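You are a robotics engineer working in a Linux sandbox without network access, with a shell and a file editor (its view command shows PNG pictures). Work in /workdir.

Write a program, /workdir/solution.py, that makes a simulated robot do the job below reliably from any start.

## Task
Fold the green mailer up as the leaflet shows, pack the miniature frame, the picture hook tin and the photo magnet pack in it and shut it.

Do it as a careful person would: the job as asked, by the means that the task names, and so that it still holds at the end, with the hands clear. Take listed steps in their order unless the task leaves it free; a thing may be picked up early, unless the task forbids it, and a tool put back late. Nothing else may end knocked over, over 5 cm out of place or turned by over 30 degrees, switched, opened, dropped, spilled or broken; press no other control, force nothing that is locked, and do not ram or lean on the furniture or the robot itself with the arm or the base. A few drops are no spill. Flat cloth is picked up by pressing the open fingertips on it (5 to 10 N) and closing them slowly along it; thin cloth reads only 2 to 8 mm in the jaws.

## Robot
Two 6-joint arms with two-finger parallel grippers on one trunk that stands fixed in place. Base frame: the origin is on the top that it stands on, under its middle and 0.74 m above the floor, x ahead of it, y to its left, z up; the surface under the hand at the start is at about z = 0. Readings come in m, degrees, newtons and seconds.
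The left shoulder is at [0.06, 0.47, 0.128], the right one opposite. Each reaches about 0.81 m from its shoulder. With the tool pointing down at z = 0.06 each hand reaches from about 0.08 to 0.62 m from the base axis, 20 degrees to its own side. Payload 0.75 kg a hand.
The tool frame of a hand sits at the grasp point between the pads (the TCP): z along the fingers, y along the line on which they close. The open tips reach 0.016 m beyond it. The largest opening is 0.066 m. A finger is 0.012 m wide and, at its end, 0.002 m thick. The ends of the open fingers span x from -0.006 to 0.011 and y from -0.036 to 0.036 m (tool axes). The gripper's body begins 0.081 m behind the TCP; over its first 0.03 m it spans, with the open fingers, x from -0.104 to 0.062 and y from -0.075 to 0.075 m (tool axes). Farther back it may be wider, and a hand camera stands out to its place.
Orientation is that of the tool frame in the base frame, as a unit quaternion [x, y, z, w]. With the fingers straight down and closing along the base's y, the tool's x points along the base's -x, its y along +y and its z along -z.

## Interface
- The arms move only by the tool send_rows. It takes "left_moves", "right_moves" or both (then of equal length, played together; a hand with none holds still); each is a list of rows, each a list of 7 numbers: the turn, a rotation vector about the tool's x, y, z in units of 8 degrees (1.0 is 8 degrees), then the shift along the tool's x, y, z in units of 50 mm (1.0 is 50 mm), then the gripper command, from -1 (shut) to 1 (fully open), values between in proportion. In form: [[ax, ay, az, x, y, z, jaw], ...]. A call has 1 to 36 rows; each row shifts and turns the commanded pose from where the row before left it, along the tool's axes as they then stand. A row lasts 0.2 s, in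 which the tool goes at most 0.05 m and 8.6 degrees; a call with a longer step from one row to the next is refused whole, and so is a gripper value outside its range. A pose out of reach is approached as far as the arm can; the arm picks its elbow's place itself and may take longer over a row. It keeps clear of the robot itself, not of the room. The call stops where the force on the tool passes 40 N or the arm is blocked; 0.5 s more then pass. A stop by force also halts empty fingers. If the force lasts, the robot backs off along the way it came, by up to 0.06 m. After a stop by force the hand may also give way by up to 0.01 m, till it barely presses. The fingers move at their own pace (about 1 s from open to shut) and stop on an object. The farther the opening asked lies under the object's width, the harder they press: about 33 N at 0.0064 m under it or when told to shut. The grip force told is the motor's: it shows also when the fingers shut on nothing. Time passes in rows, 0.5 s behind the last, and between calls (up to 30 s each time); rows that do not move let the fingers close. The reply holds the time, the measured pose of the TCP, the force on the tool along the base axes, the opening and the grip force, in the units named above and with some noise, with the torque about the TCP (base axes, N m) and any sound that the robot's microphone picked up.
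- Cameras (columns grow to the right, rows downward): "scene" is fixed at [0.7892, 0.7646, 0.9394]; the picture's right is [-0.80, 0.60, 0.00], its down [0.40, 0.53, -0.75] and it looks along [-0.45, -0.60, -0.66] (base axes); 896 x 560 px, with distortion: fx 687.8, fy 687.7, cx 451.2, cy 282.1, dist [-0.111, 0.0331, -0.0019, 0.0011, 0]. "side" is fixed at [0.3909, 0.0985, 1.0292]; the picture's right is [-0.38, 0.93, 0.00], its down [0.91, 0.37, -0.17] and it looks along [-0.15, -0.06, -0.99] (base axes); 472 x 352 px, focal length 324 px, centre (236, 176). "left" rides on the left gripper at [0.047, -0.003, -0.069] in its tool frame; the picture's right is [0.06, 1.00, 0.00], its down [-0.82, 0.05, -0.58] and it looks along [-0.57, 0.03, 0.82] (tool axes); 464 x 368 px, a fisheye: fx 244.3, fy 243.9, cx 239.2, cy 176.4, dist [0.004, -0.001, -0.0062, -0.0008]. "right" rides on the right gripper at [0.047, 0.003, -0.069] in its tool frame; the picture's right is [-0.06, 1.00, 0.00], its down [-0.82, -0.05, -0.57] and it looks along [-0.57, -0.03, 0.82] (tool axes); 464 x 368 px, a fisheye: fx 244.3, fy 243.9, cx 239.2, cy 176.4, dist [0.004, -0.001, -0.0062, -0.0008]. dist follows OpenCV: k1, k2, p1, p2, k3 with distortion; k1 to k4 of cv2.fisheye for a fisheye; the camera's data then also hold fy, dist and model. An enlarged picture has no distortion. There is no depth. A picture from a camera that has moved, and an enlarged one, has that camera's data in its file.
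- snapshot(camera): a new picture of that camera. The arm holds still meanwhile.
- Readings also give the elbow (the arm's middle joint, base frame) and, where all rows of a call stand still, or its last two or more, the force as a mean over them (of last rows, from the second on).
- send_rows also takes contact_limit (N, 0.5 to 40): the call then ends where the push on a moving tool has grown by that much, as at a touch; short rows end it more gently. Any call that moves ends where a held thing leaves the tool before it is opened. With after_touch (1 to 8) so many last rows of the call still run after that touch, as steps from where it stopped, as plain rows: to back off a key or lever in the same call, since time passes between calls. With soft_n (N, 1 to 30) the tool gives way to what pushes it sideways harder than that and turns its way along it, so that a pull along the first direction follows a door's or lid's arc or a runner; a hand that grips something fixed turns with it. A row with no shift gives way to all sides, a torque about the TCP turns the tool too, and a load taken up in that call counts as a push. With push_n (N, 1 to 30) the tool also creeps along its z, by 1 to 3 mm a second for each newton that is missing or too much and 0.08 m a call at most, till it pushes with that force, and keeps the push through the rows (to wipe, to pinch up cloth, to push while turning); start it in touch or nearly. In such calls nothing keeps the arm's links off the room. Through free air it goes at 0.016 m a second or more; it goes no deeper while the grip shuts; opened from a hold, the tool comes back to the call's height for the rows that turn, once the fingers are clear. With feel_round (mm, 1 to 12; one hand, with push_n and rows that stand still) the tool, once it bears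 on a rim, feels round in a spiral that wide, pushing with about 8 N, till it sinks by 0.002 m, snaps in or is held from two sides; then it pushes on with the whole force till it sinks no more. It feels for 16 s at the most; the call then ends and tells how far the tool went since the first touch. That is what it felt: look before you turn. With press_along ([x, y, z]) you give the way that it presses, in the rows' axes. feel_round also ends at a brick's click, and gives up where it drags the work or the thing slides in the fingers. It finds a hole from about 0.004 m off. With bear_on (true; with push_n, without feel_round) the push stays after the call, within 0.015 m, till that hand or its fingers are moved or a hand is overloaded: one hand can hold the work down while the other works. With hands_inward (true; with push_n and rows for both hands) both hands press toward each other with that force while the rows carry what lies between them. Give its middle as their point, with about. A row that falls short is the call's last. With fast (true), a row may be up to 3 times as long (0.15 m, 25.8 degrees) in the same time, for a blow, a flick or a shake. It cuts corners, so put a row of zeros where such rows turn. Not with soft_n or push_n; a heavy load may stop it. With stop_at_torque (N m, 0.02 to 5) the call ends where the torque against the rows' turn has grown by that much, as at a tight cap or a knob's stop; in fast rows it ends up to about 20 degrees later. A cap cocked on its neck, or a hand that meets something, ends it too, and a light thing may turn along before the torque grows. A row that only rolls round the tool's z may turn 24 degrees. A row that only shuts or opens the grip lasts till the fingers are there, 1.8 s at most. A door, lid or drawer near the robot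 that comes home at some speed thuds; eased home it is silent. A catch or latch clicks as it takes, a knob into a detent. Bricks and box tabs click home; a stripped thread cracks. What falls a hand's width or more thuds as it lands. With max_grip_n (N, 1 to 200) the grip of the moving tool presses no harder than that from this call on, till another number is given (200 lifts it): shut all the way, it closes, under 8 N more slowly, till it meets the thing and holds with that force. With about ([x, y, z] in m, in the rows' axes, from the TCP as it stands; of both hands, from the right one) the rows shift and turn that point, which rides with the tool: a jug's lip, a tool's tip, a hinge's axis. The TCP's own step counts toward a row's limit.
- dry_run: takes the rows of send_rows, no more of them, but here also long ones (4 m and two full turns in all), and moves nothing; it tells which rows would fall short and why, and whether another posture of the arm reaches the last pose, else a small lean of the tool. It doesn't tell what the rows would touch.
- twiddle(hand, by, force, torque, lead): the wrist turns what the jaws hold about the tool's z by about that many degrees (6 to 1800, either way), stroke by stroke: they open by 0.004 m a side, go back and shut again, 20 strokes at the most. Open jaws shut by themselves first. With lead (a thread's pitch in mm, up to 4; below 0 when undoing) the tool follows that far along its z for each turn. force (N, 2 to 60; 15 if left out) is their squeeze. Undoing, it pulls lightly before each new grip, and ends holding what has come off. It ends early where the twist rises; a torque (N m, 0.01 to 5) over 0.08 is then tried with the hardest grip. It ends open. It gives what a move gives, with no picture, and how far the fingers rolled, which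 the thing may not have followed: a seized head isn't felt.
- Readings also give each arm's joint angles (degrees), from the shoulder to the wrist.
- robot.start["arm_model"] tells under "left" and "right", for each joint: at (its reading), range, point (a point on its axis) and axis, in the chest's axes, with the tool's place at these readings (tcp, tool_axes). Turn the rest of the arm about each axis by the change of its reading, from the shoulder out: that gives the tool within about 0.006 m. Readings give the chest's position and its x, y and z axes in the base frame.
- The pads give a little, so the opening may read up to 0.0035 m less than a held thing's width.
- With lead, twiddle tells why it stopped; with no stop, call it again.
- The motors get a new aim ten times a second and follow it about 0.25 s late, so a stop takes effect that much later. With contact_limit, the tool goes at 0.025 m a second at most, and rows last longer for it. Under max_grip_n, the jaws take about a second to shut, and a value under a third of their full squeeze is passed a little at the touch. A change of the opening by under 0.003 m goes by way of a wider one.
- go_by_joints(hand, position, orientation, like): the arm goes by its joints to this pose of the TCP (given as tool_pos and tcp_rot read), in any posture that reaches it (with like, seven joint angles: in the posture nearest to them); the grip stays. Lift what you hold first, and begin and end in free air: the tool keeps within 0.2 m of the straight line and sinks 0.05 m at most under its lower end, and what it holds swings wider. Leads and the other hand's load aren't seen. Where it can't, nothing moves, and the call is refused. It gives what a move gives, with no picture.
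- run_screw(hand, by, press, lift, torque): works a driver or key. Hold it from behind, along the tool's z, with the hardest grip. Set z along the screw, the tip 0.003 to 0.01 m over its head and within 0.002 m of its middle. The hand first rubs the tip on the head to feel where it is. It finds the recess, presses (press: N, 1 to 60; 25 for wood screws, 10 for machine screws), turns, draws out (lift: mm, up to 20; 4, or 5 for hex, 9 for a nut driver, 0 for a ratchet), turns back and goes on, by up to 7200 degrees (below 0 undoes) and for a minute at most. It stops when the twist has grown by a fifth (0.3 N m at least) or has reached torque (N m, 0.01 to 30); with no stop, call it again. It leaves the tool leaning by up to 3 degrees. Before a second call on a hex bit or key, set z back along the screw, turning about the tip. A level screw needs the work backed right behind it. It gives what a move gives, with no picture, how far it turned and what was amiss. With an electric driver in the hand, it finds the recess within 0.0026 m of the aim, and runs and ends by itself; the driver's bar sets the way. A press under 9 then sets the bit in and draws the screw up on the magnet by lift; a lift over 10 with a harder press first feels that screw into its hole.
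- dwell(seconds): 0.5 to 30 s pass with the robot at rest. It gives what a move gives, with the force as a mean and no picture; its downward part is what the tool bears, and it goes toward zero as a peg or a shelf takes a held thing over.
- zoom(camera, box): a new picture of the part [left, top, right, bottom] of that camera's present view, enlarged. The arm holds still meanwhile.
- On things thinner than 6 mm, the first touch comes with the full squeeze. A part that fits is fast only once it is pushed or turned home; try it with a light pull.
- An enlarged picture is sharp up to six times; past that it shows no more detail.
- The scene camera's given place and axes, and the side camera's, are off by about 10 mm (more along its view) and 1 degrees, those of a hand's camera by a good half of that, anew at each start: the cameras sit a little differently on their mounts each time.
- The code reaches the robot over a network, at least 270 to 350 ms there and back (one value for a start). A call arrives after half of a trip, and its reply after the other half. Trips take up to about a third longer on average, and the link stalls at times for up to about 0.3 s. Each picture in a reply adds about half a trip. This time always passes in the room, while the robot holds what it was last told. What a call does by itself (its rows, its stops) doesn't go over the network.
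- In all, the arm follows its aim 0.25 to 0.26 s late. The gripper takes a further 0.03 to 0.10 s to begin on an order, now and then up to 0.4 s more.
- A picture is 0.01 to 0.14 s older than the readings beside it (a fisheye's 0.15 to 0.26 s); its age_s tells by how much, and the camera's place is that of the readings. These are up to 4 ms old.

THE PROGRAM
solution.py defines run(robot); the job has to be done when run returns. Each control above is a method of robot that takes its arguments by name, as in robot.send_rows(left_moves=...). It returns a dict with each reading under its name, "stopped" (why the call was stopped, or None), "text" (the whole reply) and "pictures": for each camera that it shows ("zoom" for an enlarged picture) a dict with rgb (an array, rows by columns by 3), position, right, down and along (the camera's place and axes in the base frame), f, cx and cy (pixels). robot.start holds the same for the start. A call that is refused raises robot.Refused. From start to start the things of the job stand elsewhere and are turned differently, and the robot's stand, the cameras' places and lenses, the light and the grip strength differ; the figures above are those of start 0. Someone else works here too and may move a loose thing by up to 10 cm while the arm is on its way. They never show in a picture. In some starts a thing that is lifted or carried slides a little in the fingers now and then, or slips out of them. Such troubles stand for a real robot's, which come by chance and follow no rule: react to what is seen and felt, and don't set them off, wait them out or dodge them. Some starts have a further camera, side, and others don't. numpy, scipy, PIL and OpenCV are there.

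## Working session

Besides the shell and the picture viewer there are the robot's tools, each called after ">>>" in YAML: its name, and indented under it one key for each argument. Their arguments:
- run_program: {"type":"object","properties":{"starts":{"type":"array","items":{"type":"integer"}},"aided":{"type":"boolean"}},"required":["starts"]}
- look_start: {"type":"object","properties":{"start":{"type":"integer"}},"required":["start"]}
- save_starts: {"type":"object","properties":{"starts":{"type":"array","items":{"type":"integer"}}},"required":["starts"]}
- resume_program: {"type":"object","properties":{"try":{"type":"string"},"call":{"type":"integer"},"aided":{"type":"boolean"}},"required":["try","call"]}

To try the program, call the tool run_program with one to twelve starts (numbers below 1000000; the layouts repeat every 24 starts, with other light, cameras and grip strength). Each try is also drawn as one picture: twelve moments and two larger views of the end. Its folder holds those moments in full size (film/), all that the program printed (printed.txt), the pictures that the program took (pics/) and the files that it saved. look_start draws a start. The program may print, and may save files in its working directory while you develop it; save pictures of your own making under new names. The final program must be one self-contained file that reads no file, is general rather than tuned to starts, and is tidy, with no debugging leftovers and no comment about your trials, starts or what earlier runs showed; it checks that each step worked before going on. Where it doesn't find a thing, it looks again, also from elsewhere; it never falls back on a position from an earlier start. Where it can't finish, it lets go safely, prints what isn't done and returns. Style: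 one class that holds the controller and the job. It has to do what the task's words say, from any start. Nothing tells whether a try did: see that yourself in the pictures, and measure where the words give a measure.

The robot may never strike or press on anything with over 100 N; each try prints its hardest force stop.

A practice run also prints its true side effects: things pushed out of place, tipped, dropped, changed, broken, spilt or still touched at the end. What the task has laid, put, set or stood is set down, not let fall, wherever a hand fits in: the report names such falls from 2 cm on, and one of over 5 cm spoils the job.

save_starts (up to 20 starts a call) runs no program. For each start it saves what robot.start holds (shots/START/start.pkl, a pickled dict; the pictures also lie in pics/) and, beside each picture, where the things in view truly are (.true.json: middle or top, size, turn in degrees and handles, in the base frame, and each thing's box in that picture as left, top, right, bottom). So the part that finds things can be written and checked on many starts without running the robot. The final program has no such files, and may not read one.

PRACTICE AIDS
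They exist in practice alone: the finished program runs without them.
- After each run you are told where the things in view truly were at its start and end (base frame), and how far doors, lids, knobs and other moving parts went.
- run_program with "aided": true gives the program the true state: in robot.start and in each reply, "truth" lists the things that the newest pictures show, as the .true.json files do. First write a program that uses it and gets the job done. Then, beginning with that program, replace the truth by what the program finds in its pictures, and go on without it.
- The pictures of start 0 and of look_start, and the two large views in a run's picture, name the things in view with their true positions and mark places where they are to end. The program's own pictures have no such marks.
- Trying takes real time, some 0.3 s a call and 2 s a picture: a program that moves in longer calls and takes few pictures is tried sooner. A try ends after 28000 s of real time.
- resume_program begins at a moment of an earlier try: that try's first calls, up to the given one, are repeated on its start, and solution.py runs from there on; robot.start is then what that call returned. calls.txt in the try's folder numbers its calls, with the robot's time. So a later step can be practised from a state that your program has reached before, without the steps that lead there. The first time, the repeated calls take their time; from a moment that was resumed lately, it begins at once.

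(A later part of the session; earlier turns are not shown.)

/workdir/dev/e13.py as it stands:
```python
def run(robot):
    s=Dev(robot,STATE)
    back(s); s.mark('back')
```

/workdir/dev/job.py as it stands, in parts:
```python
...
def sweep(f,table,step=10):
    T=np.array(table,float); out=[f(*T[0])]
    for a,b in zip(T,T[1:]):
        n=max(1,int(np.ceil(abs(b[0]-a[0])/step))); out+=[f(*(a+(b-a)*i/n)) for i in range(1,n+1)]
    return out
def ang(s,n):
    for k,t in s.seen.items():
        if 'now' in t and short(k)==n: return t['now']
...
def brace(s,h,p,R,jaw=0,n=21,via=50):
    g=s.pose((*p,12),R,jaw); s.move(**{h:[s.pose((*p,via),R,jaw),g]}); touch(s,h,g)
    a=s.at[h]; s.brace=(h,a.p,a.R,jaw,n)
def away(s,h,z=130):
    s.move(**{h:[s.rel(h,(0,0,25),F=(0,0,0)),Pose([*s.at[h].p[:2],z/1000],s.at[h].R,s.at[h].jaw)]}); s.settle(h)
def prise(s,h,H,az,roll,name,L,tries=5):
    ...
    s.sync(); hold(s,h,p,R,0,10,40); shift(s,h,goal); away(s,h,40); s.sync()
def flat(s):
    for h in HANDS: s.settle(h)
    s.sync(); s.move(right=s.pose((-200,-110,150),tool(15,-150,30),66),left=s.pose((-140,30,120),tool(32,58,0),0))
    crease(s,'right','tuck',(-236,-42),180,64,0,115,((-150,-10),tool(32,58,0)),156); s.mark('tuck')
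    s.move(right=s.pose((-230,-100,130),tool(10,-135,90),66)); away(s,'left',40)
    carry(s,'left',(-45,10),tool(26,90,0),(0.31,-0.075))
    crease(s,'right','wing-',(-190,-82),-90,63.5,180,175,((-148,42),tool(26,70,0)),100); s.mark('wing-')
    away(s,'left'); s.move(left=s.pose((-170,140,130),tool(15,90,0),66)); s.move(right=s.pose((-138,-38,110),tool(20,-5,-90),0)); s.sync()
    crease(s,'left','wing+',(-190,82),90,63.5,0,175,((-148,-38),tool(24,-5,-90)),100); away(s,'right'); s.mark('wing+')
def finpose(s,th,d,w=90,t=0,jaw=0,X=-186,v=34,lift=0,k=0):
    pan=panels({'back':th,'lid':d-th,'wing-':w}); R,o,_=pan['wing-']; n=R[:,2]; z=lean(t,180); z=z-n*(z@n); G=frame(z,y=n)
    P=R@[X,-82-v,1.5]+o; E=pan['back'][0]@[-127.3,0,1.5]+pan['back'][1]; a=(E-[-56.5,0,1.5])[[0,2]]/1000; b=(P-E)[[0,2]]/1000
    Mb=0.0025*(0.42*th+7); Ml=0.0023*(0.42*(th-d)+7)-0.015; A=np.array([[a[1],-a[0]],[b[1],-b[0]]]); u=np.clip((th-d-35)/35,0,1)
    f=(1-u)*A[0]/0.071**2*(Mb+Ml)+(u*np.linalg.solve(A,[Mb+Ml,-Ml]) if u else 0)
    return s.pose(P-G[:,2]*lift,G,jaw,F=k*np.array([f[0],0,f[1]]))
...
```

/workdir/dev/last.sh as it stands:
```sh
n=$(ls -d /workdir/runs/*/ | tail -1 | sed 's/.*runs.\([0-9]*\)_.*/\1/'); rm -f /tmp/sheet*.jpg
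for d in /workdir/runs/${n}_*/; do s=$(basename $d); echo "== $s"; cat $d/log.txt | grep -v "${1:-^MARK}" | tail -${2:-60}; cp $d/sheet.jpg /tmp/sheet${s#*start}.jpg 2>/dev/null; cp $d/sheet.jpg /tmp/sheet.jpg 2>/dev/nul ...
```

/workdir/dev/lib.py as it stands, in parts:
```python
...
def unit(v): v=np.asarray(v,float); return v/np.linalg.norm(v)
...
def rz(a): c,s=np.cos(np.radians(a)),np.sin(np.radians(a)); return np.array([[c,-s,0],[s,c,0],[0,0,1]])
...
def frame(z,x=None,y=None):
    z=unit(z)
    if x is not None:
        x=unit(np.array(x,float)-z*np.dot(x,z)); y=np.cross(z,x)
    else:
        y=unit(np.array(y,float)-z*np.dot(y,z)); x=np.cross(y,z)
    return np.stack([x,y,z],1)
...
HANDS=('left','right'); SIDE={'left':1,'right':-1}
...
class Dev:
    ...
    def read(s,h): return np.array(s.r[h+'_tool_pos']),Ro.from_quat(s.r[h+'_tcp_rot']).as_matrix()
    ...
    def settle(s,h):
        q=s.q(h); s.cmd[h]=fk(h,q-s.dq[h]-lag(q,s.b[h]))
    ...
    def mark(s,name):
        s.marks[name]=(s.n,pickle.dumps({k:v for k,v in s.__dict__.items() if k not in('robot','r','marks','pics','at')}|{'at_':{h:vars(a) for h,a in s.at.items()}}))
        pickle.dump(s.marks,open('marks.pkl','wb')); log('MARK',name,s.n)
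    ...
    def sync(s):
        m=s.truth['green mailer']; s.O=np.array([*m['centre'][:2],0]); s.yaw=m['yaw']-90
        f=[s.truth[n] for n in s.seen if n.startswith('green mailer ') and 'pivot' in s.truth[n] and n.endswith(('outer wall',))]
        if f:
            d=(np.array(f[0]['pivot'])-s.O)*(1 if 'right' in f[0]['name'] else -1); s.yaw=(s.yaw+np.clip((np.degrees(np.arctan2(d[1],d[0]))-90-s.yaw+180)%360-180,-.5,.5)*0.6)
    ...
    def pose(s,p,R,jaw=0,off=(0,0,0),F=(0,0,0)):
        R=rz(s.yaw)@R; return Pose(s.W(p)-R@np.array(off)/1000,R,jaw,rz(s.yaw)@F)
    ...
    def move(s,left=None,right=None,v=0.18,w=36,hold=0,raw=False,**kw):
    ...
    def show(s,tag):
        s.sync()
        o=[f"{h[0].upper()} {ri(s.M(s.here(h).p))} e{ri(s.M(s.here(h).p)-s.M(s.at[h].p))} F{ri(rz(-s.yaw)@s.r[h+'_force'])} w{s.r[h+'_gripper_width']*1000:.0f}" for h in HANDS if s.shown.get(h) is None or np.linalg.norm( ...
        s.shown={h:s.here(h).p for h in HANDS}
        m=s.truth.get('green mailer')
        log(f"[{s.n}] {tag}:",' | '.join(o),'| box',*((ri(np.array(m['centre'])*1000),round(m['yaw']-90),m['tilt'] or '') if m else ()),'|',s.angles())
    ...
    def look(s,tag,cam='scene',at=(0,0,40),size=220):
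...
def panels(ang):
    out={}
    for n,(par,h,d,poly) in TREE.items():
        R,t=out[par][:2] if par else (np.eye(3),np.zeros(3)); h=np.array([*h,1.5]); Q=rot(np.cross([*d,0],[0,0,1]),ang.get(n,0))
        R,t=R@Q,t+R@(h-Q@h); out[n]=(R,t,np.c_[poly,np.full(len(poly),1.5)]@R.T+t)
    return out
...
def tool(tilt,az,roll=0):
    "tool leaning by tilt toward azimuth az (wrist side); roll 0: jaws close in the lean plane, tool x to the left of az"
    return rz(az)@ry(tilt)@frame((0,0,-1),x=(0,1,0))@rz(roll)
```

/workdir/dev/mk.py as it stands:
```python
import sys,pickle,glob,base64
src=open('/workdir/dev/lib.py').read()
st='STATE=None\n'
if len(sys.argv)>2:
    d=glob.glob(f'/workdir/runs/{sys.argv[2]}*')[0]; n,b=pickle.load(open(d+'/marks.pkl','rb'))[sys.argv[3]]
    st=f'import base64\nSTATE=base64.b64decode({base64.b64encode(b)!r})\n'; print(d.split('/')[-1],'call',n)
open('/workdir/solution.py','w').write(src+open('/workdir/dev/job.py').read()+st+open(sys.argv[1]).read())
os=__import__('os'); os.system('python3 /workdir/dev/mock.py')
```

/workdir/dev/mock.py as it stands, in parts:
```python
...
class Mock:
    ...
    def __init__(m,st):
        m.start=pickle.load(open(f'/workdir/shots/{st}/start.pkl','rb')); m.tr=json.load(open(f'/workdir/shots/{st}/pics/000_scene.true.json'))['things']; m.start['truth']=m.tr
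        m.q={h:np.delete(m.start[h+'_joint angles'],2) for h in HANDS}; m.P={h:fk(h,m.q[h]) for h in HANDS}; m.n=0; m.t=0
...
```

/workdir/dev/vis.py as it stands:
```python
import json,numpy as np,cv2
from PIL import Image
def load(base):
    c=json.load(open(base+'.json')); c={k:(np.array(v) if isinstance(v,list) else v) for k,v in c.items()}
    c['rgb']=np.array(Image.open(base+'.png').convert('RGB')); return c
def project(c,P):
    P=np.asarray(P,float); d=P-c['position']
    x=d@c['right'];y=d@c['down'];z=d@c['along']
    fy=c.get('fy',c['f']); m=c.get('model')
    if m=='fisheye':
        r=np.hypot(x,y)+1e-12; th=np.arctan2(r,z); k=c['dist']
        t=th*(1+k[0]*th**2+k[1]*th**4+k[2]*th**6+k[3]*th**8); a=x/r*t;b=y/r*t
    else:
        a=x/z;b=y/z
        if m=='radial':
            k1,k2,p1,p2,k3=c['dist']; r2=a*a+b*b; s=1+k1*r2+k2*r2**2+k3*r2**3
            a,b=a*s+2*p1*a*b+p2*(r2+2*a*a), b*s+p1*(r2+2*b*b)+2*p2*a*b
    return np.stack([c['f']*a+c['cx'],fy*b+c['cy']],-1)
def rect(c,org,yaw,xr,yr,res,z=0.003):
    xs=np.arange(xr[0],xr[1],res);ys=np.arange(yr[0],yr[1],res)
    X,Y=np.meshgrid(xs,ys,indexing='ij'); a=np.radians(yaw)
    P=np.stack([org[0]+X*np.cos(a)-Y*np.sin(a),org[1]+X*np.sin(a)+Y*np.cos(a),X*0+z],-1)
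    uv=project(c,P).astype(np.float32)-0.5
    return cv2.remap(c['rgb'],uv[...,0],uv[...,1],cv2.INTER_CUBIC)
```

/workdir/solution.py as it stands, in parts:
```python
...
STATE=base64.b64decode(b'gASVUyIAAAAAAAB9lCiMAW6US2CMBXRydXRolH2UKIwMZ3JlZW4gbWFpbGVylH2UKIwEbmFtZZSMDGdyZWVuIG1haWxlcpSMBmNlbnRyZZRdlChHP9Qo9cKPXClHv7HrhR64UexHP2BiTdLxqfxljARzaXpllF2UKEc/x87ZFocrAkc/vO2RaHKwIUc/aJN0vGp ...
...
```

View /tmp/sheet.jpg

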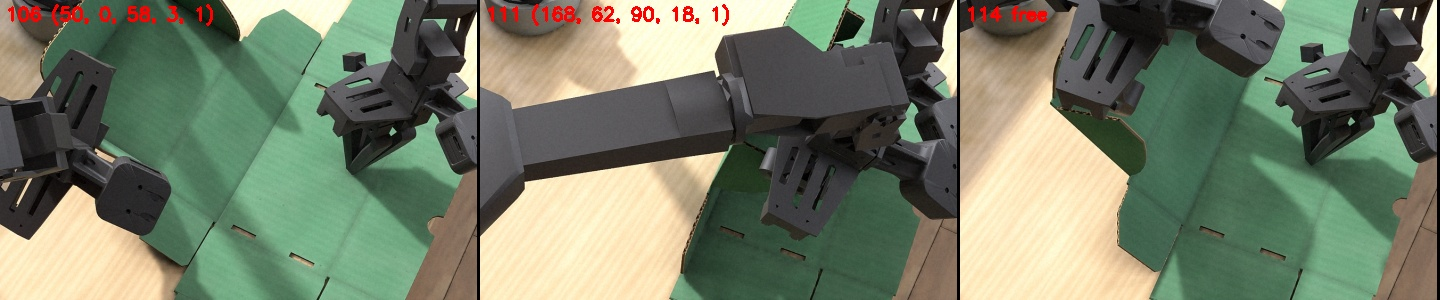

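```bash
cd /workdir
python3 - <<'E'
s=open('dev/job.py').read()
s=s[:s.index('def finpose')]+'''def tuckpose(s,th,d,tau=60,k=0,jaw=0,v=18,lift=0,Y=-35,ln=22):
    pan=panels({'back':th,'lid':d-th,'tuck':tau}); R,o,_=pan['tuck']; G=R@rz(ln)@frame((1,0,0),x=(0,-1,0))
    P=R@[-236-v,Y,1.5]+o; E=pan['back'][0]@[-127.3,0,1.5]+pan['back'][1]; a=(E-[-56.5,0,1.5])[[0,2]]/1000; b=(P-E)[[0,2]]/1000
    Mb=0.0025*(0.42*th+7); Ml=0.0023*(0.42*(th-d)+7)-0.015; A=np.array([[a[1],-a[0]],[b[1],-b[0]]]); u=np.clip((th-d-20)/25,0,1)
    f=k*u*np.linalg.solve(A,[Mb+Ml,-Ml]) if u else (0,0)
    return s.pose(P-G[:,2]*lift,G,jaw,F=np.array([f[0],0,f[1]]))
def back(s):
    s.sync(); tau=ang(s,'tuck') or 60; s.move(right=[s.pose((-230,-110,150),tool(20,-130,40),30),tuckpose(s,0,0,tau,jaw=30,lift=70)]); s.move(left=s.pose((10,70,140),tool(20,60,0),0)); brace(s,'left',(35,12),tool(32,68,0)); s.sync()
    s.move(right=[tuckpose(s,0,0,tau,jaw=30,lift=l) for l in(70,35,0)]); s.move(right=[tuckpose(s,0,0,tau)],hold=4); s.show('pinch')
    f=lambda *a: tuckpose(s,*a)
    T=[(0,0,tau,0),(45,45,tau,0),(28,6,tau-12,1),(38,-8,tau-12,1),(55,-10,tau-8,1),(75,-4,tau,1),(105,12,tau,1),(135,35,tau,1),(168,62,tau,1)]
    for i in range(1,len(T)):
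        r=s.move(right=sweep(f,T[i-1:i+1]),v=.1); s.show(f'{T[i]}')
        if i in(3,8): s.look(f'{T[i]}',at=(-60,-20,60),size=220)
        if r['stopped']: break
    s.move(right=sweep(f,[T[-1],(130,48,tau,.5),(88,28,tau,0)]),v=.1); s.move(right=[tuckpose(s,88,28,tau,0,40)]*4+[tuckpose(s,88,28,tau,0,40,lift=70)],v=.1); s.look('free',at=(-60,-20,60),size=220); s.show('free')
'''
open('dev/job.py','w').write(s)
E
python3 dev/mk.py dev/e13.py 044 'wing+'
```

```text
7 right {'mast': 8} ['back:104'] [77,-10,115,6,52,-14]
8 right {'mast': 8} ['back:104'] [116,14,123,-63,65,59]
9 right {'table': 2} ['back:104'] [118,25,122,-70,75,66]
10 right {'table': 2, 'mast': 14} ['back:104'] [115,20,125,-71,72,64]
11 right {'mast': 8} ['back:104'] [107,7,128,-65,60,53]
12 right {'mast': 15} ['back:104'] [91,-5,125,-47,46,27]
mock ok 17 calls 38 s
044_start2 call 96
```

```bash
cd /workdir; sed -i "s/Y=-35,ln=22/Y=-55,ln=20/; s/(28,6,tau-12,1),(38,-8,tau-12,1),(55,-10,tau-8,1),(75,-4,tau,1)/(28,6,tau-10,1),(38,-6,tau-4,1),(55,-7,tau-2,1),(75,-3,tau,1)/" dev/job.py; python3 dev/mk.py dev/e13.py 044 'wing+'
```

```text
mock ok 17 calls 38 s
044_start2 call 96
```

>>> resume_program:
  try: "044_start2"
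  call: 96
  aided: true

```text
start 2: the program ran to its end; ended at 199 s after 19 calls; force stops 0; side effects: gift mailer is still touched; picture: runs/046_start2/film.png
truly, at the start (base frame, m): green mailer middle [0.241, -0.077, 0.002], turned 94.0 degrees; miniature frame middle [0.311, 0.467, 0.013], turned -179.0 degrees; green mailer inside top [0.237, -0.077, 0.003], turned 94.0 degrees; picture hook tin middle [0.312, 0.382, 0.013], turned -179.0 degrees; photo magnet pack middle [0.313, 0.297, 0.013], turned -179.0 degrees; green mailer left inner wall middle [0.257, -0.282, 0.002], turned to 0.0 degrees (shut 90.0, open 0.0); gift tray middle [0.312, 0.382, 0.006], turned -179.0 degrees; green mailer left wall top middle [0.254, -0.244, 0.002], turned to 0.0 degrees (shut 90.0, open 0.0); green mailer left front ear middle [0.34, -0.185, 0.002], turned to -0.0 degrees (shut 90.0, open 0.0); green mailer left outer wall middle [0.251, -0.206, 0.002], turned to -0.0 degrees (shut 90.0, open 0.0); green mailer left back ear middle [0.159, -0.199, 0.002], turned to 0.0 degrees (shut 90.0, open 0.0)
truly, at the end (base frame, m): green mailer middle [0.351, -0.037, 0.002], turned 84.0 degrees; miniature frame middle [0.311, 0.467, 0.013], turned -179.0 degrees; green mailer inside top [0.347, -0.037, 0.003], turned 84.0 degrees; picture hook tin middle [0.312, 0.382, 0.013], turned -179.0 degrees; photo magnet pack middle [0.313, 0.297, 0.013], turned -179.0 degrees; green mailer front wall middle [0.443, -0.046, 0.002], turned to 0.4 degrees (shut 90.0, open 0.0); green mailer right front ear middle [0.453, 0.069, 0.002], turned to 0.1 degrees (shut 90.0, open 0.0); green mailer tuck flap middle [0.184, -0.021, 0.151], turned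 to 14.1 degrees (shut 90.0, open 0.0); green mailer right outer wall middle [0.364, 0.091, 0.002], turned to 0.3 degrees (shut 90.0, open 0.0); green mailer back wall middle [0.26, -0.028, 0.009], turned to 11.8 degrees (shut 90.0, open 0.0); green mailer left front ear middle [0.43, -0.16, 0.002], turned to 0.1 degrees (shut 90.0, open 0.0); green mailer left lid wing middle [0.224, -0.106, 0.076], turned to 91.3 degrees (shut 90.0, open 0.0); green mailer left outer wall middle [0.339, -0.165, 0.002], turned to 0.1 degrees (shut 90.0, open 0.0); green mailer right wall top middle [0.368, 0.13, 0.002], turned to -0.3 degrees (shut 90.0, open 0.0); green mailer right back ear middle [0.273, 0.086, 0.009], turned to 0.4 degrees (shut 90.0, open 0.0); green mailer right lid wing middle [0.239, 0.056, 0.076], turned to 91.6 degrees (shut 90.0, open 0.0)
truly, parts that move: green mailer left inner wall turns from 90 (shut) to 0 (open) degrees: 0 at the start, 0 to 0 on the way, 0 at the end; green mailer left wall top turns from 90 (shut) to 0 (open) degrees: 0 at the start, 0 to 0 on the way, -0 at the end; green mailer left front ear turns from 90 (shut) to 0 (open) degrees: -0 at the start, -0 to 0.1 on the way, 0.1 at the end; green mailer left outer wall turns from 90 (shut) to 0 (open) degrees: -0 at the start, -0 to 0.6 on the way, 0.1 at the end; green mailer left back ear turns from 90 (shut) to 0 (open) degrees: 0 at the start, 0 to 0.5 on the way, 0.5 at the end; green mailer right lid wing turns from 90 (shut) to 0 (open) degrees: 92.1 at the start, 91.6 to 92.1 on the way, 91.6 at the end; green mailer left lid wing turns from 90 (shut) to 0 (open) degrees: 91.6 at the start, 91.3 to 91.6 on the way, 91.3 at the end; green mailer tuck flap turns from 90 (shut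) to 0 (open) degrees: 60.2 at the start, -17.1 to 60.4 on the way, 14.1 at the end
```

```bash
cd /workdir; bash dev/last.sh
```

```text
== 046_start2
[102] pinch: L [36,12,10] e[-1,9,0] F[1,-11,21] w0 | R [-246,-65,16] e[-1,-2,-1] F[0,-3,3] w2 | box [316,-64,2] -2  | wing-=92 tuck=60
[103] (45, 45, 60.2, 0): L [36,12,10] e[0,12,0] F[1,-7,24] w0 | R [-179,-62,145] e[-2,-1,-1] F[-3,-9,-4] w2 | box [316,-61,2] -3  | back=38 wing-=92 lid=10 tuck=58
[104] (28, 6, 50.2, 1): R [-242,-63,60] e[-6,-1,-1] F[-3,1,3] w2 | box [316,-59,2] -4  | back=14 wing-=92 tuck=44
[105] (38, -6, 56.2, 1): L [37,12,9] e[4,17,0] F[0,1,24] w0 | R [-246,-64,45] e[-10,-5,-3] F[-10,-6,4] w2 | box [320,-55,2] -4  | back=10 wing-=92 lid=-2 tuck=45
[107] (55, -7, 58.2, 1): L [37,12,9] e[9,21,0] F[2,-1,24] w0 | R [-242,-63,60] e[-21,-5,-1] F[-19,2,0] w2 | box [325,-52,2] -4  | back=15 wing-=92 lid=-2 tuck=42
[108] (75, -3, 60.2, 1): L [35,12,9] e[20,28,0] F[4,2,23] w0 | R [-236,-63,80] e[-30,-2,0] F[-19,-3,2] w2 | box [338,-46,2] -4  | back=19 wing-=91 lid=3 tuck=40
[109] (105, 12, 60.2, 1): L [31,11,9] e[30,36,0] F[2,6,22] w0 | R [-167,-61,123] e[-3,3,13] F[-7,-4,10] w2 | box [353,-38,2] -4  | wing-=91 lid=72
[110] (135, 35, 60.2, 1): R [-84,-62,130] e[8,-4,-2] F[-6,-3,1] w2 | box [352,-37,2] -5  | back=7 wing-=91 lid=105 wing+=92 tuck=-17
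[111] (168, 62, 60.2, 1): R [-21,-62,127] e[7,-7,0] F[-6,-8,7] w2 | box [352,-37,2] -5  | back=33 wing-=91 lid=106 wing+=92 tuck=-17
[115] free: R [-158,-83,208] e[-2,-2,1] F[0,1,-5] w40 | box [351,-37,2] -6  | back=12 wing-=91 wing+=92 tuck=14
```

View /tmp/sheet.jpg

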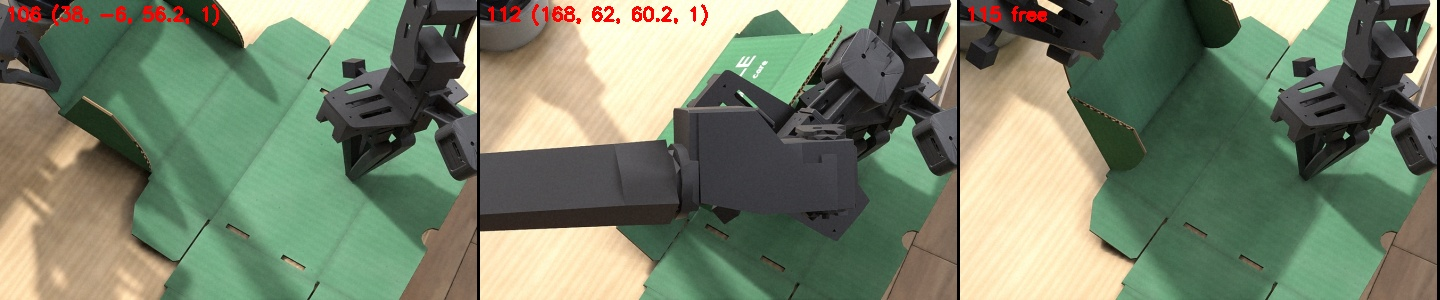

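```bash
cd /workdir
python3 - <<'E'
s=open('dev/job.py').read()
s=s.replace("def tuckpose(s,th,d,tau=60,k=0,jaw=0,","def tuckpose(s,th,d,tau=60,k=0,pull=0,jaw=0,")
s=s.replace("    return s.pose(P-G[:,2]*lift,G,jaw,F=np.array([f[0],0,f[1]]))","    f=f+pull*unit(a+b)\n    return s.pose(P-G[:,2]*lift,G,jaw,F=np.array([f[0],0,f[1]]))")
i=s.index("    T=[(0,0,tau,0)")
s=s[:i]+'''    T=[(0,0,tau,0,0),(50,50,44,0,2),(105,105,44,0,3),(62,52,44,0,1),(40,18,42,0,0),(46,4,42,.3,0),(62,2,48,.5,0),(85,10,tau,.6,0),(110,20,tau,.9,0),(138,40,tau,1,0),(168,62,tau,1,0)]
    for i in range(1,len(T)):
        r=s.move(right=sweep(f,T[i-1:i+1]),v=.12); s.show(f'{T[i]}')
        if i in(5,10): s.look(f'{T[i]}',at=(-60,-20,60),size=220)
        if r['stopped']: break
    s.move(right=sweep(f,[T[-1],(130,48,tau,.5,0),(88,28,tau,0,0)]),v=.1); s.move(right=[tuckpose(s,88,28,tau,jaw=40)]*4+[tuckpose(s,88,28,tau,jaw=40,lift=70)],v=.1); s.look('free',at=(-60,-20,60),size=220); s.show('free')
'''
open('dev/job.py','w').write(s)
E
python3 dev/mk.py dev/e13.py 044 'wing+'
```

```text
mock ok 19 calls 45 s
044_start2 call 96
```

>>> resume_program:
  try: "044_start2"
  call: 96
  aided: true

```text
start 2: the program ran to its end; ended at 195 s after 15 calls; force stops 1, the hardest at 40 N; side effects: gift mailer is still touched; picture: runs/047_start2/film.png
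truly, at the start (base frame, m): green mailer middle [0.241, -0.077, 0.002], turned 94.0 degrees; miniature frame middle [0.311, 0.467, 0.013], turned -179.0 degrees; green mailer inside top [0.237, -0.077, 0.003], turned 94.0 degrees; picture hook tin middle [0.312, 0.382, 0.013], turned -179.0 degrees; photo magnet pack middle [0.313, 0.297, 0.013], turned -179.0 degrees; green mailer left inner wall middle [0.257, -0.282, 0.002], turned to 0.0 degrees (shut 90.0, open 0.0); gift tray middle [0.312, 0.382, 0.006], turned -179.0 degrees; green mailer left wall top middle [0.254, -0.244, 0.002], turned to 0.0 degrees (shut 90.0, open 0.0); green mailer left front ear middle [0.34, -0.185, 0.002], turned to -0.0 degrees (shut 90.0, open 0.0); green mailer left outer wall middle [0.251, -0.206, 0.002], turned to -0.0 degrees (shut 90.0, open 0.0); green mailer left back ear middle [0.159, -0.199, 0.002], turned to 0.0 degrees (shut 90.0, open 0.0)
truly, at the end (base frame, m): green mailer middle [0.353, -0.034, 0.002], turned 84.0 degrees; miniature frame middle [0.311, 0.467, 0.013], turned -179.0 degrees; green mailer inside top [0.349, -0.034, 0.003], turned 84.0 degrees; picture hook tin middle [0.312, 0.382, 0.013], turned -179.0 degrees; photo magnet pack middle [0.313, 0.297, 0.013], turned -179.0 degrees; green mailer front wall middle [0.444, -0.044, 0.002], turned to 0.7 degrees (shut 90.0, open 0.0); green mailer right front ear middle [0.455, 0.071, 0.002], turned to 0.9 degrees (shut 90.0, open 0.0); green mailer right outer wall middle [0.367, 0.094, 0.002], turned to 0.3 degrees (shut 90.0, open 0.0); green mailer back wall middle [0.267, -0.025, 0.021], turned to 32.4 degrees (shut 90.0, open 0.0); green mailer tuck flap middle [0.144, -0.012, 0.127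], turned to 60.8 degrees (shut 90.0, open 0.0); green mailer left front ear middle [0.431, -0.158, 0.002], turned to 0.1 degrees (shut 90.0, open 0.0); green mailer left lid wing middle [0.195, -0.099, 0.09], turned to 91.3 degrees (shut 90.0, open 0.0); green mailer left outer wall middle [0.339, -0.163, 0.002], turned to 0.1 degrees (shut 90.0, open 0.0); green mailer right back ear middle [0.28, 0.089, 0.02], turned to 0.3 degrees (shut 90.0, open 0.0); green mailer right wall top middle [0.371, 0.133, 0.002], turned to -0.2 degrees (shut 90.0, open 0.0); green mailer left back ear middle [0.256, -0.14, 0.02], turned to 0.3 degrees (shut 90.0, open 0.0)
truly, parts that move: green mailer left inner wall turns from 90 (shut) to 0 (open) degrees: 0 at the start, 0 to 0 on the way, 0 at the end; green mailer left wall top turns from 90 (shut) to 0 (open) degrees: 0 at the start, 0 to 0 on the way, -0 at the end; green mailer left front ear turns from 90 (shut) to 0 (open) degrees: -0 at the start, -0 to 0.1 on the way, 0.1 at the end; green mailer left outer wall turns from 90 (shut) to 0 (open) degrees: -0 at the start, -0 to 0.3 on the way, 0.1 at the end; green mailer left back ear turns from 90 (shut) to 0 (open) degrees: 0 at the start, 0 to 0.4 on the way, 0.3 at the end; green mailer right lid wing turns from 90 (shut) to 0 (open) degrees: 92.1 at the start, 85.3 to 92.1 on the way, 85.3 at the end; green mailer left lid wing turns from 90 (shut) to 0 (open) degrees: 91.6 at the start, 91.3 to 91.6 on the way, 91.3 at the end; green mailer tuck flap turns from 90 (shut) to 0 (open) degrees: 60.2 at the start, 36.5 to 61.5 on the way, 60.8 at the end
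```

```bash
cd /workdir; bash dev/last.sh
```

```text
== 047_start2
[102] pinch: L [36,12,10] e[-1,9,0] F[1,-11,21] w0 | R [-246,-65,16] e[-1,-2,-1] F[0,-3,3] w2 | box [316,-64,2] -2  | wing-=92 tuck=60
[103] (50, 50, 44, 0, 2): L [36,12,10] e[-1,12,0] F[1,-8,25] w0 | R [-175,-62,155] e[-5,-1,-2] F[0,-8,-8] w2 | box [316,-61,2] -3  | back=43 wing-=92 lid=8 tuck=44
[104] (105, 105, 44, 0, 3): L [37,12,10] e[4,18,1] F[-8,5,23] w0 | R [3,-62,190] e[0,0,6] F[-12,-13,-6] w2 | box [320,-54,3] -4 2 | back=98 front=2 wing-=92 lid=6 wing+=85 tuck=45
[105] (62, 52, 44, 0, 1): L [37,12,9] e[2,20,0] F[-7,5,28] w0 | R [-156,-63,168] e[-5,0,0] F[2,4,2] w2 | box [319,-51,2] -6  | back=54 front=1 wing-=92 lid=2 fear+=1 tuck=43
[106] (40, 18, 42, 0, 0): R [-228,-65,96] e[-6,-1,0] F[-2,1,4] w2 | box [320,-50,2] -8  | back=27 front=1 wing-=92 lid=-2 fear+=1 tuck=37
  TEXT right hand out of reach, approached as far as the arm can: row 3 (row 3: the arm would meet the robot's body; short by 0.01 m and 7.0 degrees)
[107] (46, 4, 42, 0.3, 0): R [-235,-64,83] e[0,0,0] F[-2,-9,4] w2 | box [321,-50,2] -9  | back=24 front=1 wing-=92 lid=-4 fear+=1 tuck=36
  STOP stopped in row 8 (left hand): the force on the tool passed its limit at 40 N (the readings are from after the stop); the commanded pose is now the mea
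[111] free: L [33,8,10] e[31,37,0] F[-1,9,29] w0 | R [-194,-93,212] e[-3,-2,5] F[0,1,-5] w40 | box [353,-34,2] -6  | back=32 wing-=91 tuck=61
```

View /tmp/sheet.jpg

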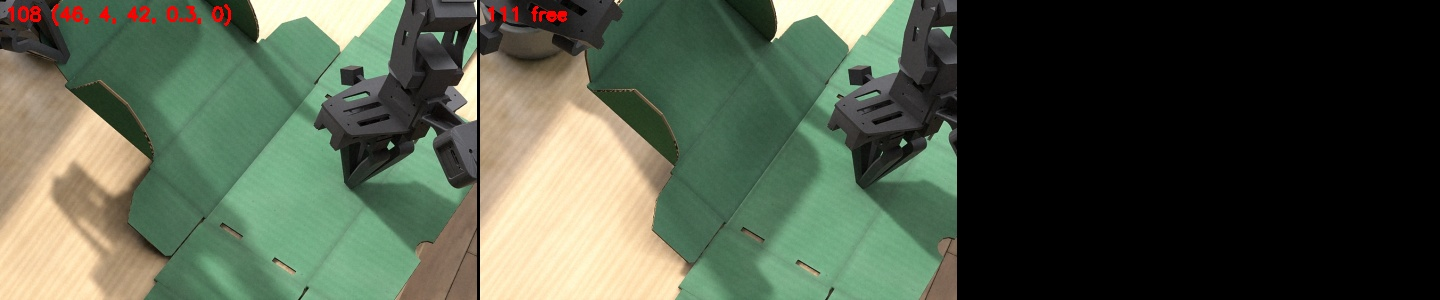

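```bash
cd /workdir
cat dev/top.py; python3 - <<'E'
import sys; sys.path.insert(0,'dev')
from vis import *
ims=[]
for st in range(24):
    c=load(f'shots/{st}/pics/000_scene'); im=rect(c,(0,0),0,(-0.1,0.6),(-0.5,0.5),0.004,0.0).copy()
    for x in(0.34,0.40,0.46): im[int((x+0.1)/0.004),::4]=(255,0,0)
    cv2.putText(im,str(st),(3,15),0,0.5,(255,255,0),1); ims.append(im[...,::-1])
cv2.imwrite('/tmp/tops.jpg',np.vstack([np.hstack(ims[i:i+6]) for i in range(0,24,6)]))
E
```

```text
import sys; sys.path.insert(0,'/workdir/dev')
from vis import *
import glob
T=[]
for s in range(24):
    c=load(f'/workdir/shots/{s}/pics/000_scene'); res=0.004
    im=rect(c,(0,0),0,(-0.3,0.7),(-0.64,0.64),res).copy()
    px=lambda x,y:(int((y+0.64)/res),int((x+0.3)/res))
    for x in(0,0.4,0.5): cv2.line(im,px(x,-0.64),px(x,0.64),(255,255,0) if x else (0,255,255),1)
    cv2.line(im,px(-0.3,0),px(0.7,0),(0,255,255),1)
    cv2.putText(im,str(s),(3,16),0,0.6,(255,0,0),2); T.append(im)
Image.fromarray(np.vstack([np.hstack(T[i:i+6]) for i in range(0,24,6)])).save('/tmp/top.jpg',quality=88)
```

View /tmp/tops.jpg

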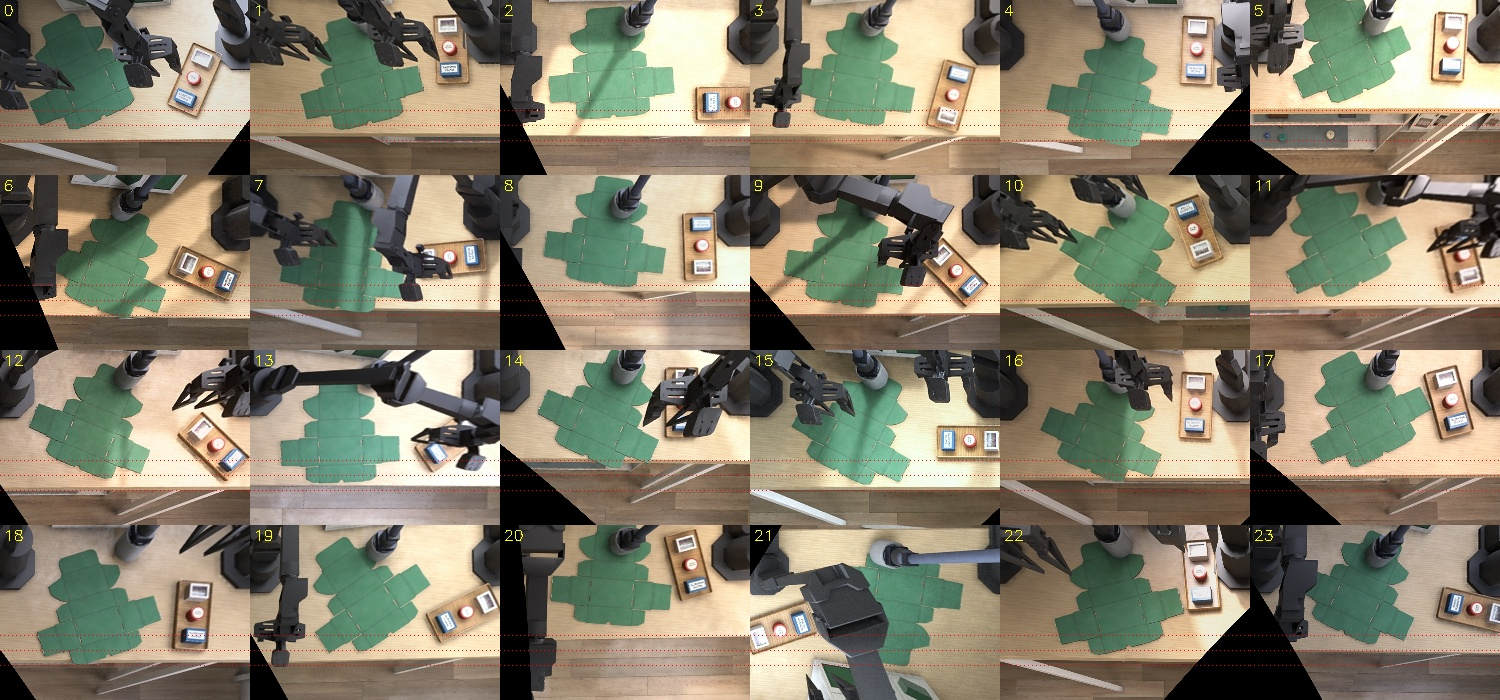

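```bash
cd /workdir; cp dev/job.py dev/job1.py; python3 - <<'E'
s=open('dev/job.py').read()
s=s[:s.index('def flat(s)')]+'''def rootpose(s,th,d,w=48,be=0,e=0,k=0,jaw=0,v=12,X=-174,lift=0,side=0):
    pan=panels({'back':th,'lid':d-th,'wing+':w}); R,o,_=pan['wing+']; G=panels({'back':th,'lid':d-e-th,'wing+':w})['wing+'][0]@rz(be)@tool(90,90,0)
    P=R@[X,82+v,1.5]+o; E=pan['back'][0]@[-127.3,0,1.5]+pan['back'][1]; a=(E-[-56.5,0,1.5])[[0,2]]/1000; b=(P-E)[[0,2]]/1000
    Mb=0.0025*(0.42*th+7); Ml=0.0023*(0.42*(th-d)+7)-0.015; A=np.array([[a[1],-a[0]],[b[1],-b[0]]]); u=np.clip((th-d-30)/30,0,1)
    f=k*((1-u)*A[0]/0.071**2*(Mb+Ml)+(u*np.linalg.solve(A,[Mb+Ml,-Ml]) if u else 0))
    return s.pose(P-G[:,2]*lift,G,jaw,(0,side*jaw/2,0),F=np.array([f[0],0,f[1]]))
def back(s):
    for h in HANDS: s.settle(h)
    s.sync(); s.move(left=s.pose((-170,140,130),tool(15,90,0),66),right=s.pose((-138,-20,110),tool(24,-20,-90),0))
    brace(s,'right',(-148,-20),tool(24,-20,-90)); s.show('held')
    prise(s,'left',(-184,82),90,0,'wing+',63.5); s.mark('winged')
def back2(s):
    s.sync(); s.move(left=[rootpose(s,0,0,w,jaw=j,v=v,X=-180,side=1) for w,j,v in((56,50,45),(52,30,30),(50,16,14))],v=.08)
    s.move(left=[rootpose(s,0,0,50,jaw=j,v=13,X=-178,side=1) for j in(10,4,0)],hold=3); s.show('pinch'); s.look('pinch',at=(-170,90,30),size=130)
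    away(s,'right',30); brace(s,'right',(30,-5),tool(30,-20,-90),via=30); s.sync()
    f=lambda *a: rootpose(s,*a)
    T=[(0,0,50,0,0,0),(20,0,45,0,10,1),(40,2,42,5,15,1),(60,6,42,10,12,1),(85,15,42,20,6,1),(115,34,44,30,0,1),(145,60,46,40,0,1),(167,80,48,45,0,1)]
    for i in range(1,len(T)):
        r=s.move(left=sweep(f,T[i-1:i+1]),v=.1); s.show(f'{T[i]}')
        if i in(3,7): s.look(f'{T[i]}',at=(-60,20,60),size=220)
        if r['stopped']: break
    s.move(left=sweep(f,[T[-1],(130,66,40,35,0,.5),(88,46,35,25,0,0)]),v=.1); s.move(left=[rootpose(s,88,46,35,25,jaw=30)]*4+[rootpose(s,88,46,35,25,jaw=30,lift=80)],v=.1); s.look('free',at=(-60,20,60),size=220); s.show('free')
'''
open('dev/job.py','w').write(s)
E
cat > dev/e13.py <<'E'
def run(robot):
    s=Dev(robot,STATE)
    back(s); back2(s); s.mark('back')
E
python3 dev/mk.py dev/e13.py 035 placed
```

```text
18 left {'q5': 10} ['back2:101'] [76,18,116,95,10,-26]
MOCK FAIL RuntimeError('left cannot reach [-157.   91.   57.] [  77.76253274   14.74661935  119.87884412  183.30652853    5.5916717\n -114.23378921]') ['run:293', 'back2:285', 'move:107', 'aim:92']
035_start2 call 16
```

```bash
cd /workdir; python3 - <<'E'
s=open('dev/job.py').read()
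s=s.replace("(0,0,50,0,0,0),(20,0,45,0,10,1),(40,2,42,5,15,1),(60,6,42,10,12,1),(85,15,42,20,6,1),(115,34,44,30,0,1),(145,60,46,40,0,1),(167,80,48,45,0,1)","(0,0,52,-18,0,0),(20,0,48,-26,10,1),(40,2,45,-28,15,1),(60,6,45,-22,12,1),(85,15,45,-12,6,1),(115,34,46,8,0,1),(145,60,47,30,0,1),(167,80,48,45,0,1)")
s=s.replace("rootpose(s,0,0,w,jaw=j,v=v,X=-180,side=1) for w,j,v in((56,50,45),(52,30,30),(50,16,14))","rootpose(s,0,0,w,b,jaw=j,v=v,X=X,side=1) for w,b,j,v,X in((60,-5,50,45,-183),(56,-12,30,30,-180),(52,-18,18,16,-178))")
s=s.replace("rootpose(s,0,0,50,jaw=j,v=13","rootpose(s,0,0,52,-18,jaw=j,v=14")
s=s.replace("(130,66,40,35,0,.5),(88,46,35,25,0,0)","(130,66,40,30,0,.5),(88,46,35,12,0,0)").replace("88,46,35,25,","88,46,35,12,")
open('dev/job.py','w').write(s)
E
python3 dev/mk.py dev/e13.py 035 placed
```

```text
24 left {'rmax-': -570} ['back2:101'] [50,52,46,35,86,77]
25 left {'rmax-': -570} ['back2:104'] [53,22,98,71,53,31]
mock ok 27 calls 50 s
035_start2 call 16
```

>>> resume_program:
  try: "035_start2"
  call: 16
  aided: true

```text
start 2: the program ran to its end; ended at 82 s after 35 calls; force stops 2, the hardest at 48 N; side effects: gift mailer is still touched; picture: runs/048_start2/film.png
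truly, at the start (base frame, m): green mailer middle [0.241, -0.077, 0.002], turned 94.0 degrees; miniature frame middle [0.311, 0.467, 0.013], turned -179.0 degrees; green mailer inside top [0.237, -0.077, 0.003], turned 94.0 degrees; picture hook tin middle [0.312, 0.382, 0.013], turned -179.0 degrees; photo magnet pack middle [0.313, 0.297, 0.013], turned -179.0 degrees; green mailer left inner wall middle [0.257, -0.282, 0.002], turned to 0.0 degrees (shut 90.0, open 0.0); gift tray middle [0.312, 0.382, 0.006], turned -179.0 degrees; green mailer left wall top middle [0.254, -0.244, 0.002], turned to 0.0 degrees (shut 90.0, open 0.0); green mailer left front ear middle [0.34, -0.185, 0.002], turned to -0.0 degrees (shut 90.0, open 0.0); green mailer left outer wall middle [0.251, -0.206, 0.002], turned to -0.0 degrees (shut 90.0, open 0.0); green mailer left back ear middle [0.159, -0.199, 0.002], turned to 0.0 degrees (shut 90.0, open 0.0)
truly, at the end (base frame, m): green mailer middle [0.406, -0.193, 0.002], turned 88.0 degrees; miniature frame middle [0.311, 0.467, 0.013], turned -179.0 degrees; green mailer inside top [0.402, -0.193, 0.003], turned 88.0 degrees; picture hook tin middle [0.312, 0.382, 0.013], turned -179.0 degrees; photo magnet pack middle [0.313, 0.297, 0.013], turned -179.0 degrees; green mailer back wall middle [0.314, -0.19, 0.006], turned to 6.9 degrees (shut 90.0, open 0.0); green mailer front wall middle [0.498, -0.195, 0.002], turned to 0.5 degrees (shut 90.0, open 0.0); green mailer right back ear middle [0.319, -0.075, 0.006], turned to 0.2 degrees (shut 90.0, open 0.0); green mailer right lid wing middle [0.239, -0.086, 0.048], turned to 38.7 degrees (shut 90.0, open 0.0); green mailer right outer wall middle [0.409, -0.064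, 0.002], turned to 0.6 degrees (shut 90.0, open 0.0); green mailer right wall top middle [0.41, -0.025, 0.002], turned to -0.1 degrees (shut 90.0, open 0.0); green mailer left outer wall middle [0.403, -0.322, 0.002], turned to 0.2 degrees (shut 90.0, open 0.0); green mailer right front ear middle [0.5, -0.08, 0.002], turned to 0.3 degrees (shut 90.0, open 0.0); green mailer right inner wall middle [0.411, 0.013, 0.003], turned to -0.1 degrees (shut 90.0, open 0.0); green mailer left back ear middle [0.313, -0.306, 0.006], turned to 0.1 degrees (shut 90.0, open 0.0); green mailer left front ear middle [0.494, -0.31, 0.002], turned to 0.5 degrees (shut 90.0, open 0.0)
truly, parts that move: green mailer left inner wall turns from 90 (shut) to 0 (open) degrees: 0 at the start, 0 to 0 on the way, 0 at the end; green mailer left wall top turns from 90 (shut) to 0 (open) degrees: 0 at the start, 0 to 0 on the way, 0 at the end; green mailer left front ear turns from 90 (shut) to 0 (open) degrees: -0 at the start, -0 to 0.6 on the way, 0.5 at the end; green mailer left outer wall turns from 90 (shut) to 0 (open) degrees: -0 at the start, -0 to 0.7 on the way, 0.2 at the end; green mailer left back ear turns from 90 (shut) to 0 (open) degrees: 0 at the start, 0 to 0.2 on the way, 0.1 at the end; green mailer back wall turns from 90 (shut) to 0 (open) degrees: -0 at the start, -0.2 to 33.4 on the way, 6.9 at the end; green mailer left lid wing turns from 90 (shut) to 0 (open) degrees: 0 at the start, 0 to 0.4 on the way, 0.4 at the end; green mailer front wall turns from 90 (shut) to 0 (open) degrees: 0.1 at the start, 0.1 to 4.1 on the way, 0.5 at the end
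```

```bash
cd /workdir; bash dev/last.sh
```

```text
== 048_start2
[19] held: L [-170,139,132] e[0,0,0] F[1,-1,1] w66 | R [-143,-19,4] e[0,0,0] F[-1,-2,0] w0 | box [318,-137,2] -5  | 
   t8 D5 a0.1 x0 2.3 z 3.5 x -6.3 dz 6.0 f[-2,7,1]
   t20 D8 a0.3 x0 4.1 z 3.7 x 3.2 dz -0.2 f[0,7,4]
[28] prise: L [-188,77,72] e[-3,-3,11] F[-2,7,0] w66 | R [-143,-19,3] e[3,-3,-1] F[-3,0,26] w0 | box [321,-137,2] -4  | wing+=1
   t8 D8 a1.2 x0 2.8 z 3.7 x 1.8 dz 0.7 f[-2,16,2]
   t20 D8 a3.3 x0 5.7 z 3.6 x 2.3 dz 1.3 f[-1,8,2]
[37] prise: L [-188,78,69] e[-4,0,8] F[-2,9,-2] w66 | box [321,-137,2] -4  | wing+=69
  STOP stopped in row 5 (left hand): the held thing left the tool; the commanded pose is now the measured one
[39] pinch: L [-177,96,17] e[2,2,4] F[3,2,-2] w2 | R [-143,-20,3] e[5,-7,-1] F[-4,-2,31] w0 | box [323,-138,2] -3  | wing+=52
[44] (20, 0, 48, -26, 10, 1): L [-174,97,33] e[-3,-1,-2] F[-2,0,-11] w3 | R [31,0,4] e[4,-5,0] F[-2,6,26] w0 | box [326,-145,2] -2 1 | back=10 lid=-9 wing+=50
[45] (40, 2, 45, -28, 15, 1): L [-172,96,50] e[-12,0,-7] F[-5,-2,-12] w4 | R [30,0,6] e[7,-7,1] F[-3,3,28] w0 | box [330,-148,6] -1 4 | back=14 front=4 lid=-14 wing+=50
[46] (60, 6, 45, -22, 12, 1): L [-162,95,67] e[-11,1,-9] F[-8,1,-9] w4 | R [30,0,5] e[18,-16,0] F[2,0,23] w0 | box [340,-157,3] -3 2 | back=27 front=2 lid=-14 wing+=50
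  STOP stopped in row 3 (right hand): the force on the tool passed its limit at 40 N (the readings are from after the stop); the commanded pose is now the me
[48] (85, 15, 45, -12, 6, 1): L [-162,95,68] e[0,0,0] F[3,-5,-2] w5 | R [29,1,5] e[0,0,0] F[-1,-2,4] w0 | box [345,-161,3] -4 2 | back=25 front=2 lid=-9 wing+=51
  TEXT left hand out of reach, approached as far as the arm can: row 9 (row 9: the arm is stretched; short by 0.004 m and 1.0 degrees)
  STOP stopped in row 6 (right hand): the force on the tool passed its limit at 48 N (the readings are from after the stop); the commanded pose is now the me
[51] free: L [-85,133,101] e[0,0,0] F[-5,5,2] w30 | R [-17,15,4] e[0,0,0] F[-4,-2,2] w0 | box [406,-193,2] -2  | back=7 wing+=39
```

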